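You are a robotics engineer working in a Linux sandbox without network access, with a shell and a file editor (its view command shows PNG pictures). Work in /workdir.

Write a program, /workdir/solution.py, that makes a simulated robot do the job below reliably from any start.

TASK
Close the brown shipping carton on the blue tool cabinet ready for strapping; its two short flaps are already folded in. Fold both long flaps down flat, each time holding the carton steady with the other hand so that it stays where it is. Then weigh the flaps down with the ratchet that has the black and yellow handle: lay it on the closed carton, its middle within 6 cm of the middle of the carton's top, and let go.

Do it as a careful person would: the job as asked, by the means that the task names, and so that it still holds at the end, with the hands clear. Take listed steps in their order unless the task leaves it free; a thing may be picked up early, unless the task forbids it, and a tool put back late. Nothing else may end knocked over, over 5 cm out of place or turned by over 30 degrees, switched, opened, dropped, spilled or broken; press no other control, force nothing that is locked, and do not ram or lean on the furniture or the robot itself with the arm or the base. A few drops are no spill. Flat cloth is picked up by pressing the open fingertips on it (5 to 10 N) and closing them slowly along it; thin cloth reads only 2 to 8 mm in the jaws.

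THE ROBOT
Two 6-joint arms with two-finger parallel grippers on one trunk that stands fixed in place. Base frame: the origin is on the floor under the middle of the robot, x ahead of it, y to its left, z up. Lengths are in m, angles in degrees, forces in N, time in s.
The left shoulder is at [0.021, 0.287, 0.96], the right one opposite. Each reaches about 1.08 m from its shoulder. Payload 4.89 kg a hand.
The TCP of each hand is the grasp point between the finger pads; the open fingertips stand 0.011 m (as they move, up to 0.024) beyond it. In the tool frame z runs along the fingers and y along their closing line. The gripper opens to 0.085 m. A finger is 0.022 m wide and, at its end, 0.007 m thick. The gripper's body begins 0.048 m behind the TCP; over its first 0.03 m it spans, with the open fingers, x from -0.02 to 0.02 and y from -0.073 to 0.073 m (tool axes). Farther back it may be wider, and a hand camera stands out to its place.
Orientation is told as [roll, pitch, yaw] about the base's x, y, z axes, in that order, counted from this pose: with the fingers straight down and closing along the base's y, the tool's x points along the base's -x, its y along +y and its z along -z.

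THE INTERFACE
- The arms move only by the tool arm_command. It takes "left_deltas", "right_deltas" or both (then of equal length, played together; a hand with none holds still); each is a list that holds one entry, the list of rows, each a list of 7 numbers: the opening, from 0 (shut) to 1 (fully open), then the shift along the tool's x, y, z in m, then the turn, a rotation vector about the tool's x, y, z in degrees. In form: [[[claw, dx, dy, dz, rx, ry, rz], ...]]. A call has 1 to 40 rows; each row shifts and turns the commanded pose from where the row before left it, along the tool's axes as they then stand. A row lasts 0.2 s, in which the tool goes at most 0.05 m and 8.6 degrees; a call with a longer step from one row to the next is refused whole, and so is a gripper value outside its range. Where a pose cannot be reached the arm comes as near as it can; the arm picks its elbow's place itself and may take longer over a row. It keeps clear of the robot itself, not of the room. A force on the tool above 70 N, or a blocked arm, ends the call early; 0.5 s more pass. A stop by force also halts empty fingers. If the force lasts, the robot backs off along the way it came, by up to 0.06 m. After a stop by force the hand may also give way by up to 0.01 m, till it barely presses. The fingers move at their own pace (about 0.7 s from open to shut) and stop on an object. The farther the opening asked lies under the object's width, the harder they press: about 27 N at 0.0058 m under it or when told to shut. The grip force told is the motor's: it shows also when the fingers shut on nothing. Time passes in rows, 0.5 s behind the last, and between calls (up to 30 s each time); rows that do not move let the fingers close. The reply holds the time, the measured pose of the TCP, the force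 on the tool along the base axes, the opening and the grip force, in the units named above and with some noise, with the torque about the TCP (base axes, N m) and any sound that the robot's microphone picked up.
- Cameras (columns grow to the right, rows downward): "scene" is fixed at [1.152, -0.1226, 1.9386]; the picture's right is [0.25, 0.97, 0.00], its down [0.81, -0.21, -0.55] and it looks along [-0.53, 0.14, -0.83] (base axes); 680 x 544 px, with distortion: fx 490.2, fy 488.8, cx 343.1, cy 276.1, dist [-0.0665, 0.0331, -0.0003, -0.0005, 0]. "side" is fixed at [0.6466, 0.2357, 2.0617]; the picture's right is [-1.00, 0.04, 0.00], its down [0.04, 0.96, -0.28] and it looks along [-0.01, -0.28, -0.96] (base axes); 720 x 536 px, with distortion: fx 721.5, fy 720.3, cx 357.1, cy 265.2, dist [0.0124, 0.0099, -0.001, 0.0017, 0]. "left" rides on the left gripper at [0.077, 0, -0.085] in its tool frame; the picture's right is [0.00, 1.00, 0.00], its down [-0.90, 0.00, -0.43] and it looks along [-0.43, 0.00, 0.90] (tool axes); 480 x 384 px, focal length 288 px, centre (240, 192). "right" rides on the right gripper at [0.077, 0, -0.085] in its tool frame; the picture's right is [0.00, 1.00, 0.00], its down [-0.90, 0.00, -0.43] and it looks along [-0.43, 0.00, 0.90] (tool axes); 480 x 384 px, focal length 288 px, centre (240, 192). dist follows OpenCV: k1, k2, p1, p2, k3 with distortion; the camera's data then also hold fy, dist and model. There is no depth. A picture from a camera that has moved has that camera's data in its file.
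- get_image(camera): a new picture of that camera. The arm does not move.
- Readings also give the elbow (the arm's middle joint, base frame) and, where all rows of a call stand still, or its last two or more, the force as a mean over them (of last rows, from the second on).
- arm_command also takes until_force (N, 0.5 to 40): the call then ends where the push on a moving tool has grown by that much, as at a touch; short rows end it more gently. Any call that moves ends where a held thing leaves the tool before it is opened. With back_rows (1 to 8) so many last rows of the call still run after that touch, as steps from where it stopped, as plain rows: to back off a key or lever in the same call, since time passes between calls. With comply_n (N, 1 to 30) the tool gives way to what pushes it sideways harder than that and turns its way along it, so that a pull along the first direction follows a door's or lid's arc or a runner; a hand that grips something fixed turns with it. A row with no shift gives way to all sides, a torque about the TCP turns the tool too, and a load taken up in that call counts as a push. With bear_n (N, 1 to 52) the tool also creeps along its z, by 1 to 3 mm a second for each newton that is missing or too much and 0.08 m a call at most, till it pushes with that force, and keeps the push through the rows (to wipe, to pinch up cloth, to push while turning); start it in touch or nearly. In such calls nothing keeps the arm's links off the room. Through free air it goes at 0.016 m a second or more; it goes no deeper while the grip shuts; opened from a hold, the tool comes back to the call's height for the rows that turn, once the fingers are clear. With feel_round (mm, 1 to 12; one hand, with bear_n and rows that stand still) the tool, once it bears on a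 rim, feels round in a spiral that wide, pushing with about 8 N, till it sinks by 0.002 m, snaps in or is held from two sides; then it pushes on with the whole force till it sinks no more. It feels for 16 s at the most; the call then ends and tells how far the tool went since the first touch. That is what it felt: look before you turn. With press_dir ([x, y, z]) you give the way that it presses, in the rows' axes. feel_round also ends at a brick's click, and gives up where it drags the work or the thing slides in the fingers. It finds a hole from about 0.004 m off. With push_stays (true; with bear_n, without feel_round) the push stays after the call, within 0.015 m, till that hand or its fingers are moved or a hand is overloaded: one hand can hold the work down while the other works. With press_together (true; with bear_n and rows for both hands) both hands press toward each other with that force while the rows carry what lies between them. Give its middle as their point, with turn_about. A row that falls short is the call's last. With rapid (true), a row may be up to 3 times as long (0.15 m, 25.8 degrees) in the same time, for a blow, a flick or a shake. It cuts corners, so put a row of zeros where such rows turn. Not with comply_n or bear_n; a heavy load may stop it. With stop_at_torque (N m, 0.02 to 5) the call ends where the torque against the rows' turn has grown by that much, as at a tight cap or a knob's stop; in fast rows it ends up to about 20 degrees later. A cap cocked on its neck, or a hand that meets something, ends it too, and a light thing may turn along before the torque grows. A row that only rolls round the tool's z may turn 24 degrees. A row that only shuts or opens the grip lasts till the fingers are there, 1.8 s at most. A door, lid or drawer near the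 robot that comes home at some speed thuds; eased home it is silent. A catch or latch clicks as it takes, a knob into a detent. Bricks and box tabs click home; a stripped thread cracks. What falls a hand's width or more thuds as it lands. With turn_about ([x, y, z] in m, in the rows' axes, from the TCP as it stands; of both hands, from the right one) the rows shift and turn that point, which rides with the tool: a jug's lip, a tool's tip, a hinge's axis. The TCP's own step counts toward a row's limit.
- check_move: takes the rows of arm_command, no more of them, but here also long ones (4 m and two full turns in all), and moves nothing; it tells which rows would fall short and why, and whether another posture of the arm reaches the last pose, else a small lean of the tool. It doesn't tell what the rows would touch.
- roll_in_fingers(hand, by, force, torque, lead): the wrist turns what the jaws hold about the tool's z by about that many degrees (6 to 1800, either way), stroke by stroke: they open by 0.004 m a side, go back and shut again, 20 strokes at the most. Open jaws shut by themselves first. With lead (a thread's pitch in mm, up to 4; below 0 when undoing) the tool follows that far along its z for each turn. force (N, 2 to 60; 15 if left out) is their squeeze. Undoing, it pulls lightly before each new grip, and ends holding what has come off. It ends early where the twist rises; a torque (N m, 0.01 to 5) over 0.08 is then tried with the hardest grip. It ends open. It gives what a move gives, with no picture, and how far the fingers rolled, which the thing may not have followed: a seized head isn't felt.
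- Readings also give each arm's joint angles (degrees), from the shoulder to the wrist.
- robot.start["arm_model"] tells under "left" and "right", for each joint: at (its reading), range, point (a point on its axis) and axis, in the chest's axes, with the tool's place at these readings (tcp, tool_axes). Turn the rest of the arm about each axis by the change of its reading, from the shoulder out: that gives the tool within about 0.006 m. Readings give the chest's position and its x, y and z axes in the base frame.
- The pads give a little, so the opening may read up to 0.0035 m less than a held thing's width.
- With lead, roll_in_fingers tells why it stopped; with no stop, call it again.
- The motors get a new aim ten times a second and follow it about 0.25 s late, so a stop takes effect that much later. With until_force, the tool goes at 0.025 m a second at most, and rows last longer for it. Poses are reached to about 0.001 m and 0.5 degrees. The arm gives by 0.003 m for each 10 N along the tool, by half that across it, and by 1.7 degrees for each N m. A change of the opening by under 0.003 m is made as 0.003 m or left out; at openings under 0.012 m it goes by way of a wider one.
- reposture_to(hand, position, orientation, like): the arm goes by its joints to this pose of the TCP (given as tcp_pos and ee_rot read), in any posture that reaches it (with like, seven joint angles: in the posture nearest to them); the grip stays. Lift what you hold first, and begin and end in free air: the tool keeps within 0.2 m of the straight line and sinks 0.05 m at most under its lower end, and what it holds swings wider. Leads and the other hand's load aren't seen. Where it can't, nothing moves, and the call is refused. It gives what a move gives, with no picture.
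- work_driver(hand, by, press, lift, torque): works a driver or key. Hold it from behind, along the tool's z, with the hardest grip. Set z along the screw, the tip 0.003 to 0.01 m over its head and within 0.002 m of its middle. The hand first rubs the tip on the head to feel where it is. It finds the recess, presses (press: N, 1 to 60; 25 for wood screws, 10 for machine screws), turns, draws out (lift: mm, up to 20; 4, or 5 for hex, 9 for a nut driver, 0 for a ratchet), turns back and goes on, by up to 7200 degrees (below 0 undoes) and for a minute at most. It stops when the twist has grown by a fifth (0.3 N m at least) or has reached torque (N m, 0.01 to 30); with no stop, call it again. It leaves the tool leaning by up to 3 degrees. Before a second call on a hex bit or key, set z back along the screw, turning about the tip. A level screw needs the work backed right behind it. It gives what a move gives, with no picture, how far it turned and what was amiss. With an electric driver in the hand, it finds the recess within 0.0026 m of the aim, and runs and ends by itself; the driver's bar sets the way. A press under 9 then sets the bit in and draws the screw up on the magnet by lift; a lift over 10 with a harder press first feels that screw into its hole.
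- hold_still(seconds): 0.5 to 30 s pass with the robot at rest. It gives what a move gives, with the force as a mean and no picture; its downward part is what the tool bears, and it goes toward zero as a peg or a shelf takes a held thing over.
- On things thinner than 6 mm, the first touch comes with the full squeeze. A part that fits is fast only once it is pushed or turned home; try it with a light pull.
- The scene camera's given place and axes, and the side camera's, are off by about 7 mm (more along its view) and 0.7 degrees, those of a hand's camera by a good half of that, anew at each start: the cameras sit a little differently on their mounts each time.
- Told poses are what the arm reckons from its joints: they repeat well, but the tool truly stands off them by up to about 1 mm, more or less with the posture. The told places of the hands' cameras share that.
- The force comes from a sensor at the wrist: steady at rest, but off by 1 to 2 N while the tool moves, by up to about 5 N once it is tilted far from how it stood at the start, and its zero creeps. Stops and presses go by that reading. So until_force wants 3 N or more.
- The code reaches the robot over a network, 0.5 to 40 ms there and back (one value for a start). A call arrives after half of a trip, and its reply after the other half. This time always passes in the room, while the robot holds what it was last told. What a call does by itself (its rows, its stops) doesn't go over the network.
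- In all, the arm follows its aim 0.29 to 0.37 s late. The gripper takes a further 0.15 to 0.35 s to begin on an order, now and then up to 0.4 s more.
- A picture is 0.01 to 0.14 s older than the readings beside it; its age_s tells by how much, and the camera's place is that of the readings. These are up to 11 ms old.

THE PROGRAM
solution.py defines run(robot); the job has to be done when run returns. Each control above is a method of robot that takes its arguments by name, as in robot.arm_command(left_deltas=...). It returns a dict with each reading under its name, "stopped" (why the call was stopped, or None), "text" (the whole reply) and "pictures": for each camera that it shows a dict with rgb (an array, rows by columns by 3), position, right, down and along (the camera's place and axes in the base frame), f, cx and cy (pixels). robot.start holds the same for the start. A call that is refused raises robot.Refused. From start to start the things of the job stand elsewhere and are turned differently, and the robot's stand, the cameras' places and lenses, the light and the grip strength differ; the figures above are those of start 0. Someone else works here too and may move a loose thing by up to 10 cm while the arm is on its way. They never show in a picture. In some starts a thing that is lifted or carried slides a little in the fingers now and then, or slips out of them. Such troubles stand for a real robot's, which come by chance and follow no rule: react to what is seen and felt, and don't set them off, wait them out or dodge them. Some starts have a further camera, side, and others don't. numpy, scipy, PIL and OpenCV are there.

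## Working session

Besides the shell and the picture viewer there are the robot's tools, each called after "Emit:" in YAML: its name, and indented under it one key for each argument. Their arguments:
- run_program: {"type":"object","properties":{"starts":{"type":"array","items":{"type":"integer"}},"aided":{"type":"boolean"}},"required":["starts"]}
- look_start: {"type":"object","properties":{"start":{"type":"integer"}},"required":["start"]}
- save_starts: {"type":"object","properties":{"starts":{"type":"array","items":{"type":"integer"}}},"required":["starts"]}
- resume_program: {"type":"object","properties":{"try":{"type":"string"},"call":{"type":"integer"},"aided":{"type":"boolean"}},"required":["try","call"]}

Start 0 reads:
time_s: 0.0
left_tcp_pos: [0.3315, 0.2017, 1.3442]
left_ee_rot: [0.0, 0.0, 0.0]
left_ft_force: [0.0, 0.0, 0.0]
left_ft_torque: [0.0, 0.0, 0.0]
left_gripper_width: 0.0853
left_grip_force: 0.0
left_joint angles: [16.2, -14.5, 0.0, 71.3, 56.8, 90.0, 16.2]
left_elbow: [-0.044, 0.443, 1.3719]
right_tcp_pos: [0.3582, -0.149, 1.3442]
right_ee_rot: [0.0, 0.0, 0.0]
right_ft_force: [0.0, 0.0, 0.0]
right_ft_torque: [0.0, 0.0, 0.0]
right_gripper_width: 0.0853
right_grip_force: 0.1
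right_joint angles: [22.9, -7.3, 0.0, 65.8, 58.5, 90.0, 22.9]
right_elbow: [0.0069, -0.4352, 1.3821]
chest position: [-0.0, -0.0, 0.9599]
chest axes: [[1.0, 0.0, 0.0], [0.0, 1.0, 0.0], [0.0, 0.0, 1.0]]
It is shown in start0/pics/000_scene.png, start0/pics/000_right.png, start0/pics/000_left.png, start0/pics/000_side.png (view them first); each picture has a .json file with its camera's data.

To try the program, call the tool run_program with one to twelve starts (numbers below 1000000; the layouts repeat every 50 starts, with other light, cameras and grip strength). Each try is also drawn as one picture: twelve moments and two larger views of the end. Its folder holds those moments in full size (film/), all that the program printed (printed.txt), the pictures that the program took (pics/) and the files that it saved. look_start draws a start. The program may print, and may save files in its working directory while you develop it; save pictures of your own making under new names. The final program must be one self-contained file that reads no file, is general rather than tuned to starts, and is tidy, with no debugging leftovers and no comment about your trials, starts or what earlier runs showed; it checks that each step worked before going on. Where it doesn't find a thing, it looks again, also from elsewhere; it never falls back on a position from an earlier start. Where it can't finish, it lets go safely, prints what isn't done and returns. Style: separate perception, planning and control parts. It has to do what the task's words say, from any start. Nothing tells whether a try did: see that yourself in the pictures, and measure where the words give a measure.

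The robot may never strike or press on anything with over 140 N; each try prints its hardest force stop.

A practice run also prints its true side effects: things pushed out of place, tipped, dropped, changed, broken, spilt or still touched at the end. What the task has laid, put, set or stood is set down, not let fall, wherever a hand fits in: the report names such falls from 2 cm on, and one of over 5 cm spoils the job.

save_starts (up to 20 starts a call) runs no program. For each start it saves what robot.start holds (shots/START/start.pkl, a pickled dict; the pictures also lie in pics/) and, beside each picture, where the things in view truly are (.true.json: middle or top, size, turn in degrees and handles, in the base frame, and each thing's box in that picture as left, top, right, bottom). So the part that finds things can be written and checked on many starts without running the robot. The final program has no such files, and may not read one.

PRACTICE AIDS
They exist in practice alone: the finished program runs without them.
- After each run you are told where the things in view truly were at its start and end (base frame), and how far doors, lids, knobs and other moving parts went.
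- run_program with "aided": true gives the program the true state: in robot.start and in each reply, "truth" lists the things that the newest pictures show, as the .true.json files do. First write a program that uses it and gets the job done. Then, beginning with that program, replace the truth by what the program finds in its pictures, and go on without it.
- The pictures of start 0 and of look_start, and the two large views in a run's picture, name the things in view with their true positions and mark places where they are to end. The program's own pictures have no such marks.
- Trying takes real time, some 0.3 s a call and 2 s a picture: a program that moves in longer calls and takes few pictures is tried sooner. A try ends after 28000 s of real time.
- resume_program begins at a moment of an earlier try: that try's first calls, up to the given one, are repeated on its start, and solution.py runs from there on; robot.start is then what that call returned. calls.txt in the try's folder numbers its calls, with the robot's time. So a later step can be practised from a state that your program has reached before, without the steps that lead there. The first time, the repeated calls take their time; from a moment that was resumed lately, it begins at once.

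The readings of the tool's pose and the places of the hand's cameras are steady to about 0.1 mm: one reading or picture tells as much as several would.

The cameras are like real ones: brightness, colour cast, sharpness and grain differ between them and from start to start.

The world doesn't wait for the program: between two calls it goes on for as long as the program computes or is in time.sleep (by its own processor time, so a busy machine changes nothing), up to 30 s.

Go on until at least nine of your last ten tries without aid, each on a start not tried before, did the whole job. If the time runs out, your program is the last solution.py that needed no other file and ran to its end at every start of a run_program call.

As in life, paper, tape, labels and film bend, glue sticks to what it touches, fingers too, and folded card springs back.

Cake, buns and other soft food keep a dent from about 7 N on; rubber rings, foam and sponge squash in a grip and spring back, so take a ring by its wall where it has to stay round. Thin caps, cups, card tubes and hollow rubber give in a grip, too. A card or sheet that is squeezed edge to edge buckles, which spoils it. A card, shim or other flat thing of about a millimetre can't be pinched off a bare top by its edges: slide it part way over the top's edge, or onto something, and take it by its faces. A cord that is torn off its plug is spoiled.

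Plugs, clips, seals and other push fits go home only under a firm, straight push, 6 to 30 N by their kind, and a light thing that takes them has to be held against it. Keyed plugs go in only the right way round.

```bash
cd /workdir; ls -laR . | head -50; cat start0/pics/*.json; nproc; free -g; python3 -c "import cv2, scipy, numpy; print(cv2.__version__, scipy.__version__, numpy.__version__)"; python3 --version
```

```text
.:
total 16
drwxr-xr-x  4 agent agent 4096 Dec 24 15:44 .
drwxr-xr-x 22 root  root  4096 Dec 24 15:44 ..
drwxr-xr-x  2 agent agent 4096 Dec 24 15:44 pics
drwxr-xr-x  3 agent agent 4096 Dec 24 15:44 start0

./pics:
total 8
drwxr-xr-x 2 agent agent 4096 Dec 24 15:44 .
drwxr-xr-x 4 agent agent 4096 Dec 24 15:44 ..

./start0:
total 12
drwxr-xr-x 3 agent agent 4096 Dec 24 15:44 .
drwxr-xr-x 4 agent agent 4096 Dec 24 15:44 ..
drwxr-xr-x 2 agent agent 4096 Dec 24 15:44 pics

./start0/pics:
total 1428
drwxr-xr-x 2 agent agent   4096 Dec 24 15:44 .
drwxr-xr-x 3 agent agent   4096 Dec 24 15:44 ..
-rw-r--r-- 1 agent agent    196 Jan  1  1970 000_left.json
-rw-r--r-- 1 agent agent 263212 Jan  1  1970 000_left.png
-rw-r--r-- 1 agent agent    193 Jan  1  1970 000_right.json
-rw-r--r-- 1 agent agent 229702 Jan  1  1970 000_right.png
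-rw-r--r-- 1 agent agent    276 Jan  1  1970 000_scene.json
-rw-r--r-- 1 agent agent 455563 Jan  1  1970 000_scene.png
-rw-r--r-- 1 agent agent    275 Jan  1  1970 000_side.json
-rw-r--r-- 1 agent agent 477808 Jan  1  1970 000_side.png
{"position": [0.2556, 0.2003, 1.4285], "right": [-0.0002, 1.0, 0.0006], "down": [0.9025, -0.0001, 0.4305], "along": [0.4305, 0.0006, -0.9025], "f": 288.2, "cx": 240.0, "cy": 192.0, "age_s": 0.117}{"position": [0.2811, -0.149, 1.4288], "right": [-0.0, 1.0, 0.0006], "down": [0.9021, -0.0002, 0.4316], "along": [0.4316, 0.0006, -0.9021], "f": 288.2, "cx": 240.0, "cy": 192.0, "age_s": 0.113}{"position": [1.152, -0.1226, 1.9386], "right": [0.2489, 0.9685, 0.0], "down": [0.8075, -0.2075, -0.5521], "along": [-0.5347, 0.1374, -0.8338], "f": 490.2, "cx": 343.1, "cy": 276.1, "fy": 488.8, "dist": [-0.0665, 0.0331, -0.0003, -0.0005, 0], "model": "radial", "age_s": 0.12}{"position": [0.6466, 0.2357, 2.0617], "right": [-0.9991, 0.0414, 0.0], "down": [0.0398, 0.9602, -0.2763], "along": [-0.0114, -0.2761, -0.9611], "f": 721.5, "cx": 357.1, "cy": 265.2, "fy": 720.3, "dist": [0.0124, 0.0099, -0.001, 0.0017, 0], "model": "radial", "age_s": 0.104}2
               total        used        free      shared  buff/cache   available
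Mem:               3           0           3           0           0           3
Swap:              0           0           0
4.12.0 1.16.1 2.3.5
Python 3.13.15
```

View /workdir/start0/pics/000_scene.png

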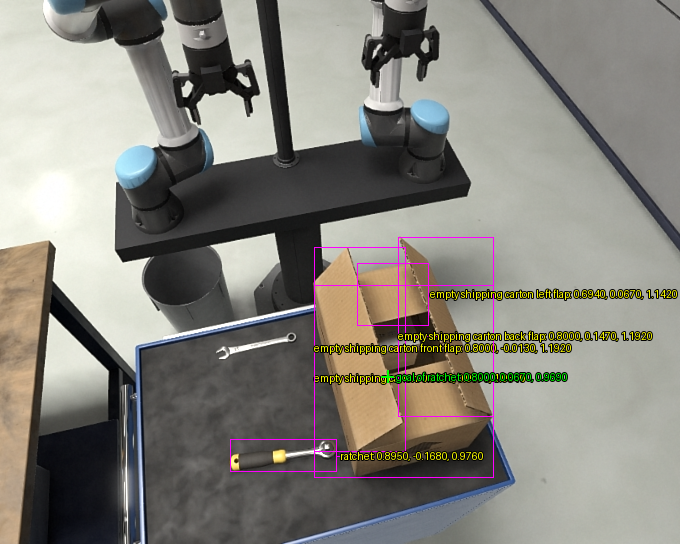

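View /workdir/start0/pics/000_side.png

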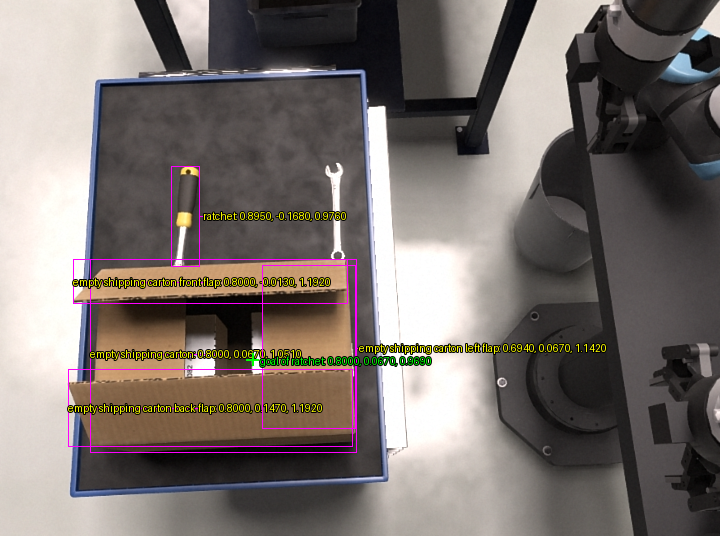

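View /workdir/start0/pics/000_left.png

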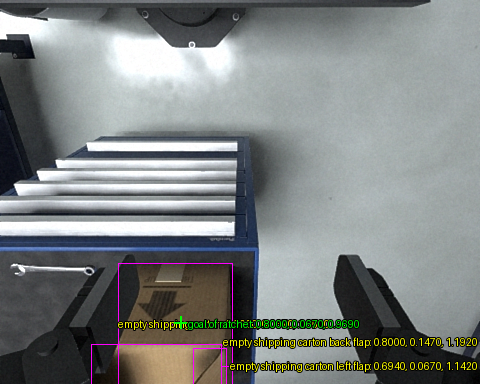

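View /workdir/start0/pics/000_right.png

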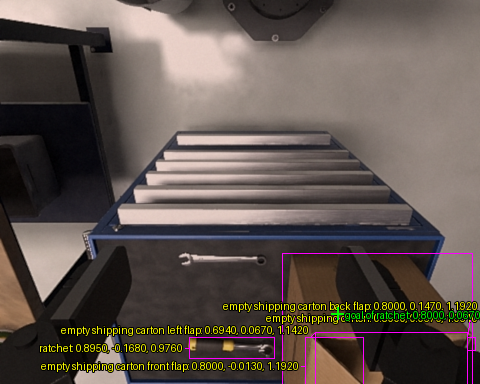

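Emit:
save_starts:
  starts: [0,1,2,3,4,5,6,7,8,9,10,11,12,13,14,15,16,17,18,19]

```text
shots/0: start.pkl, pics/000_scene.true.json, pics/000_right.true.json, pics/000_left.true.json, pics/000_side.true.json
shots/1: start.pkl, pics/000_scene.true.json, pics/000_right.true.json, pics/000_left.true.json, pics/000_side.true.json
shots/2: start.pkl, pics/000_scene.true.json, pics/000_right.true.json, pics/000_left.true.json, pics/000_side.true.json
shots/3: start.pkl, pics/000_scene.true.json, pics/000_right.true.json, pics/000_left.true.json, pics/000_side.true.json
shots/4: start.pkl, pics/000_scene.true.json, pics/000_right.true.json, pics/000_left.true.json, pics/000_side.true.json
shots/5: start.pkl, pics/000_scene.true.json, pics/000_right.true.json, pics/000_left.true.json, pics/000_side.true.json
shots/6: start.pkl, pics/000_scene.true.json, pics/000_right.true.json, pics/000_left.true.json, pics/000_side.true.json
shots/7: start.pkl, pics/000_scene.true.json, pics/000_right.true.json, pics/000_left.true.json, pics/000_side.true.json
shots/8: start.pkl, pics/000_scene.true.json, pics/000_right.true.json, pics/000_left.true.json, pics/000_side.true.json
shots/9: start.pkl, pics/000_scene.true.json, pics/000_right.true.json, pics/000_left.true.json, pics/000_side.true.json
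shots/10: start.pkl, pics/000_scene.true.json, pics/000_right.true.json, pics/000_left.true.json, pics/000_side.true.json
shots/11: start.pkl, pics/000_scene.true.json, pics/000_right.true.json, pics/000_left.true.json, pics/000_side.true.json
shots/12: start.pkl, pics/000_scene.true.json, pics/000_right.true.json, pics/000_left.true.json, pics/000_side.true.json
shots/13: start.pkl, pics/000_scene.true.json, pics/000_right.true.json, pics/000_left.true.json, pics/000_side.true.json
shots/14: start.pkl, pics/000_scene.true.json, pics/000_right.true.json, pics/000_left.true.json, pics/000_side.true.json
shots/15: start.pkl, pics/000_scene.true.json, pics/000_right.true.json, pics/000_left.true.json, pics/000_side.true.json
shots/16: start.pkl, pics/000_scene.true.json, pics/000_right.true.json, pics/000_left.true.json, pics/000_side.true.json
shots/17: start.pkl, pics/000_scene.true.json, pics/000_right.true.json, pics/000_left.true.json, pics/000_side.true.json
shots/18: start.pkl, pics/000_scene.true.json, pics/000_right.true.json, pics/000_left.true.json, pics/000_side.true.json
shots/19: start.pkl, pics/000_scene.true.json, pics/000_right.true.json, pics/000_left.true.json, pics/000_side.true.json
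```

```bash
cd /workdir; ls -R shots/0; cat shots/0/pics/000_scene.true.json; python3 -c "
import pickle
s=pickle.load(open('shots/0/start.pkl','rb'))
for k,v in s.items():
    if k=='pictures':
        for c,p in v.items(): print(c,{a:(b if a!='rgb' else b.shape) for a,b in p.items()})
    else: print(k,':',v)
"
```

```text
shots/0:
pics
start.pkl

shots/0/pics:
000_left.json
000_left.png
000_left.true.json
000_right.json
000_right.png
000_right.true.json
000_scene.json
000_scene.png
000_scene.true.json
000_side.json
000_side.png
000_side.true.json
{"time_s": 0.0, "things": [{"name": "empty shipping carton", "centre": [0.8, 0.067, 1.051], "size": [0.328, 0.228, 0.182], "yaw": 0.0, "tilt": 0, "foot_top_z": [0.96, 1.142], "box": [314, 285, 493, 477]}, {"name": "empty shipping carton front flap", "centre": [0.8, -0.013, 1.192], "handles": [[0.8, 0.016, 1.233]], "moves": "turns", "axis": [1.0, 0.0, 0.0], "pivot": [0.8, -0.045, 1.147], "now": -35.2, "shut_open": [-90.0, 60.0], "box": [314, 247, 405, 451]}, {"name": "empty shipping carton back flap", "centre": [0.8, 0.147, 1.192], "handles": [[0.8, 0.118, 1.233]], "moves": "turns", "axis": [-1.0, 0.0, 0.0], "pivot": [0.8, 0.179, 1.147], "now": -35.2, "shut_open": [-90.0, 60.0], "box": [398, 237, 493, 416]}, {"name": "ratchet", "centre": [0.895, -0.168, 0.976], "size": [0.199, 0.034, 0.032], "yaw": 84.0, "tilt": 0, "foot_top_z": [0.96, 0.992], "handles": [[0.89, -0.221, 0.972]], "box": [230, 439, 336, 471]}, {"name": "empty shipping carton left flap", "centre": [0.694, 0.067, 1.142], "handles": [[0.744, 0.067, 1.142]], "moves": "turns", "axis": [0.0, -1.0, 0.0], "pivot": [0.638, 0.067, 1.142], "now": -90.0, "shut_open": [-90.0, 60.0], "box": [357, 263, 428, 325]}]}stopped : None
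text : time_s: 0.0
left_tcp_pos: [0.3315, 0.2017, 1.3442]
left_ee_rot: [0.0, 0.0, 0.0]
left_ft_force: [0.0, 0.0, 0.0]
left_ft_torque: [0.0, 0.0, 0.0]
left_gripper_width: 0.0853
left_grip_force: 0.0
left_joint angles: [16.2, -14.5, 0.0, 71.3, 56.8, 90.0, 16.2]
left_elbow: [-0.044, 0.443, 1.3719]
right_tcp_pos: [0.3582, -0.149, 1.3442]
right_ee_rot: [0.0, 0.0, 0.0]
right_ft_force: [0.0, 0.0, 0.0]
right_ft_torque: [0.0, 0.0, 0.0]
right_gripper_width: 0.0853
right_grip_force: 0.1
right_joint angles: [22.9, -7.3, 0.0, 65.8, 58.5, 90.0, 22.9]
right_elbow: [0.0069, -0.4352, 1.3821]
chest position: [-0.0, -0.0, 0.9599]
chest axes: [[1.0, 0.0, 0.0], [0.0, 1.0, 0.0], [0.0, 0.0, 1.0]]
time_s : 0.0
left_tcp_pos : [0.3315, 0.2017, 1.3442]
left_ee_rot : [0.0, 0.0, 0.0]
left_ft_force : [0.0, 0.0, 0.0]
left_ft_torque : [0.0, 0.0, 0.0]
left_gripper_width : 0.0853
left_grip_force : 0.0
left_joint angles : [16.2, -14.5, 0.0, 71.3, 56.8, 90.0, 16.2]
left_elbow : [-0.044, 0.443, 1.3719]
right_tcp_pos : [0.3582, -0.149, 1.3442]
right_ee_rot : [0.0, 0.0, 0.0]
right_ft_force : [0.0, 0.0, 0.0]
right_ft_torque : [0.0, 0.0, 0.0]
right_gripper_width : 0.0853
right_grip_force : 0.1
right_joint angles : [22.9, -7.3, 0.0, 65.8, 58.5, 90.0, 22.9]
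right_elbow : [0.0069, -0.4352, 1.3821]
chest position : [-0.0, -0.0, 0.9599]
chest axes : [[1.0, 0.0, 0.0], [0.0, 1.0, 0.0], [0.0, 0.0, 1.0]]
scene {'position': array([ 1.152 , -0.1226,  1.9386]), 'right': array([0.2489, 0.9685, 0.    ]), 'down': array([ 0.8075, -0.2075, -0.5521]), 'along': array([-0.5347,  0.1374, -0.8338]), 'f': 490.2, 'cx': 343.1, 'cy': 276.1, 'fy': 488.8, 'dist': array([-0.0665,  0.0331, -0.0003, -0.0005,  0.    ]), 'model': 'radial', 'age_s': 0.12, 'rgb': (544, 680, 3)}
right {'position': array([ 0.2811, -0.149 ,  1.4288]), 'right': array([-0.e+00,  1.e+00,  6.e-04]), 'down': array([ 9.021e-01, -2.000e-04,  4.316e-01]), 'along': array([ 4.316e-01,  6.000e-04, -9.021e-01]), 'f': 288.2, 'cx': 240.0, 'cy': 192.0, 'age_s': 0.113, 'rgb': (384, 480, 3)}
left {'position': array([0.2556, 0.2003, 1.4285]), 'right': array([-2.e-04,  1.e+00,  6.e-04]), 'down': array([ 9.025e-01, -1.000e-04,  4.305e-01]), 'along': array([ 4.305e-01,  6.000e-04, -9.025e-01]), 'f': 288.2, 'cx': 240.0, 'cy': 192.0, 'age_s': 0.117, 'rgb': (384, 480, 3)}
side {'position': array([0.6466, 0.2357, 2.0617]), 'right': array([-0.9991,  0.0414,  0.    ]), 'down': array([ 0.0398,  0.9602, -0.2763]), 'along': array([-0.0114, -0.2761, -0.9611]), 'f': 721.5, 'cx': 357.1, 'cy': 265.2, 'fy': 720.3, 'dist': array([ 0.0124,  0.0099, -0.001 ,  0.0017,  0.    ]), 'model': 'radial', 'age_s': 0.104, 'rgb': (536, 720, 3)}
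arm_model : {'left': {'at': [16.2, -14.48, 0.0, 71.26, 56.77, 90.0, 16.21], 'range': [[-170.0, 170.0], [-95.0, 112.0], [0.0, 0.0], [2.0, 164.0], [-66.0, 273.0], [-170.0, 170.0], [-175.0, 175.0]], 'point': [[0.06, 0.42, 0.0], [0.0215, 0.2875, 0.0], [0.0215, 0.2875, 0.0], [-0.044, 0.4429, 0.4115], [0.2709, 0.3514, 0.6263], [0.2355, 0.2295, 0.6263], [0.3315, 0.2016, 0.5263]], 'axis': [[0.0, 0.0, -1.0], [0.279, 0.9603, 0.0], [0.0, 0.0, 0.0], [0.279, 0.9603, 0.0], [-0.279, -0.9603, 0.0], [0.9603, -0.279, -0.0001], [0.0001, 0.0, 1.0]], 'slides': [False, False, False, False, False, False, False], 'tcp': [0.3315, 0.2016, 0.3842], 'tool_axes': [[-1.0, -0.0002, 0.0001], [-0.0002, 1.0, 0.0], [-0.0001, 0.0, -1.0]]}, 'right': {'at': [22.86, -7.33, 0.0, 65.83, 58.54, 90.01, 22.85], 'range': [[-170.0, 170.0], [-95.0, 112.0], [0.0, 0.0], [2.0, 164.0], [-66.0, 273.0], [-170.0, 170.0], [-175.0, 175.0]], 'point': [[0.06, -0.42, 0.0], [0.0064, -0.2928, 0.0], [0.0064, -0.2928, 0.0], [0.0073, -0.4346, 0.4215], [0.3153, -0.3047, 0.6263], [0.266, -0.1877, 0.6263], [0.3582, -0.1489, 0.5264]], 'axis': [[0.0, 0.0, 1.0], [-0.3885, 0.9214, 0.0], [0.0, 0.0, 0.0], [-0.3885, 0.9214, 0.0], [0.3885, -0.9214, 0.0], [-0.9214, -0.3885, -0.0007], [0.0007, 0.0001, -1.0]], 'slides': [False, False, False, False, False, False, False], 'tcp': [0.3583, -0.1488, 0.3843], 'tool_axes': [[-1.0, -0.0002, -0.0007], [-0.0002, 1.0, 0.0001], [0.0007, 0.0001, -1.0]]}}
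```

Emit:
save_starts:
  starts: [20,21,22,23,24,25,26,27,28,29,30,31,32,33,34,35,36,37,38,39]

```text
shots/20: start.pkl, pics/000_scene.true.json, pics/000_right.true.json, pics/000_left.true.json, pics/000_side.true.json
shots/21: start.pkl, pics/000_scene.true.json, pics/000_right.true.json, pics/000_left.true.json, pics/000_side.true.json
shots/22: start.pkl, pics/000_scene.true.json, pics/000_right.true.json, pics/000_left.true.json, pics/000_side.true.json
shots/23: start.pkl, pics/000_scene.true.json, pics/000_right.true.json, pics/000_left.true.json, pics/000_side.true.json
shots/24: start.pkl, pics/000_scene.true.json, pics/000_right.true.json, pics/000_left.true.json, pics/000_side.true.json
shots/25: start.pkl, pics/000_scene.true.json, pics/000_right.true.json, pics/000_left.true.json, pics/000_side.true.json
shots/26: start.pkl, pics/000_scene.true.json, pics/000_right.true.json, pics/000_left.true.json, pics/000_side.true.json
shots/27: start.pkl, pics/000_scene.true.json, pics/000_right.true.json, pics/000_left.true.json, pics/000_side.true.json
shots/28: start.pkl, pics/000_scene.true.json, pics/000_right.true.json, pics/000_left.true.json, pics/000_side.true.json
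shots/29: start.pkl, pics/000_scene.true.json, pics/000_right.true.json, pics/000_left.true.json, pics/000_side.true.json
shots/30: start.pkl, pics/000_scene.true.json, pics/000_right.true.json, pics/000_left.true.json, pics/000_side.true.json
shots/31: start.pkl, pics/000_scene.true.json, pics/000_right.true.json, pics/000_left.true.json, pics/000_side.true.json
shots/32: start.pkl, pics/000_scene.true.json, pics/000_right.true.json, pics/000_left.true.json, pics/000_side.true.json
shots/33: start.pkl, pics/000_scene.true.json, pics/000_right.true.json, pics/000_left.true.json, pics/000_side.true.json
shots/34: start.pkl, pics/000_scene.true.json, pics/000_right.true.json, pics/000_left.true.json, pics/000_side.true.json
shots/35: start.pkl, pics/000_scene.true.json, pics/000_right.true.json, pics/000_left.true.json, pics/000_side.true.json
shots/36: start.pkl, pics/000_scene.true.json, pics/000_right.true.json, pics/000_left.true.json, pics/000_side.true.json
shots/37: start.pkl, pics/000_scene.true.json, pics/000_right.true.json, pics/000_left.true.json, pics/000_side.true.json
shots/38: start.pkl, pics/000_scene.true.json, pics/000_right.true.json, pics/000_left.true.json, pics/000_side.true.json
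shots/39: start.pkl, pics/000_scene.true.json, pics/000_right.true.json, pics/000_left.true.json, pics/000_side.true.json
```

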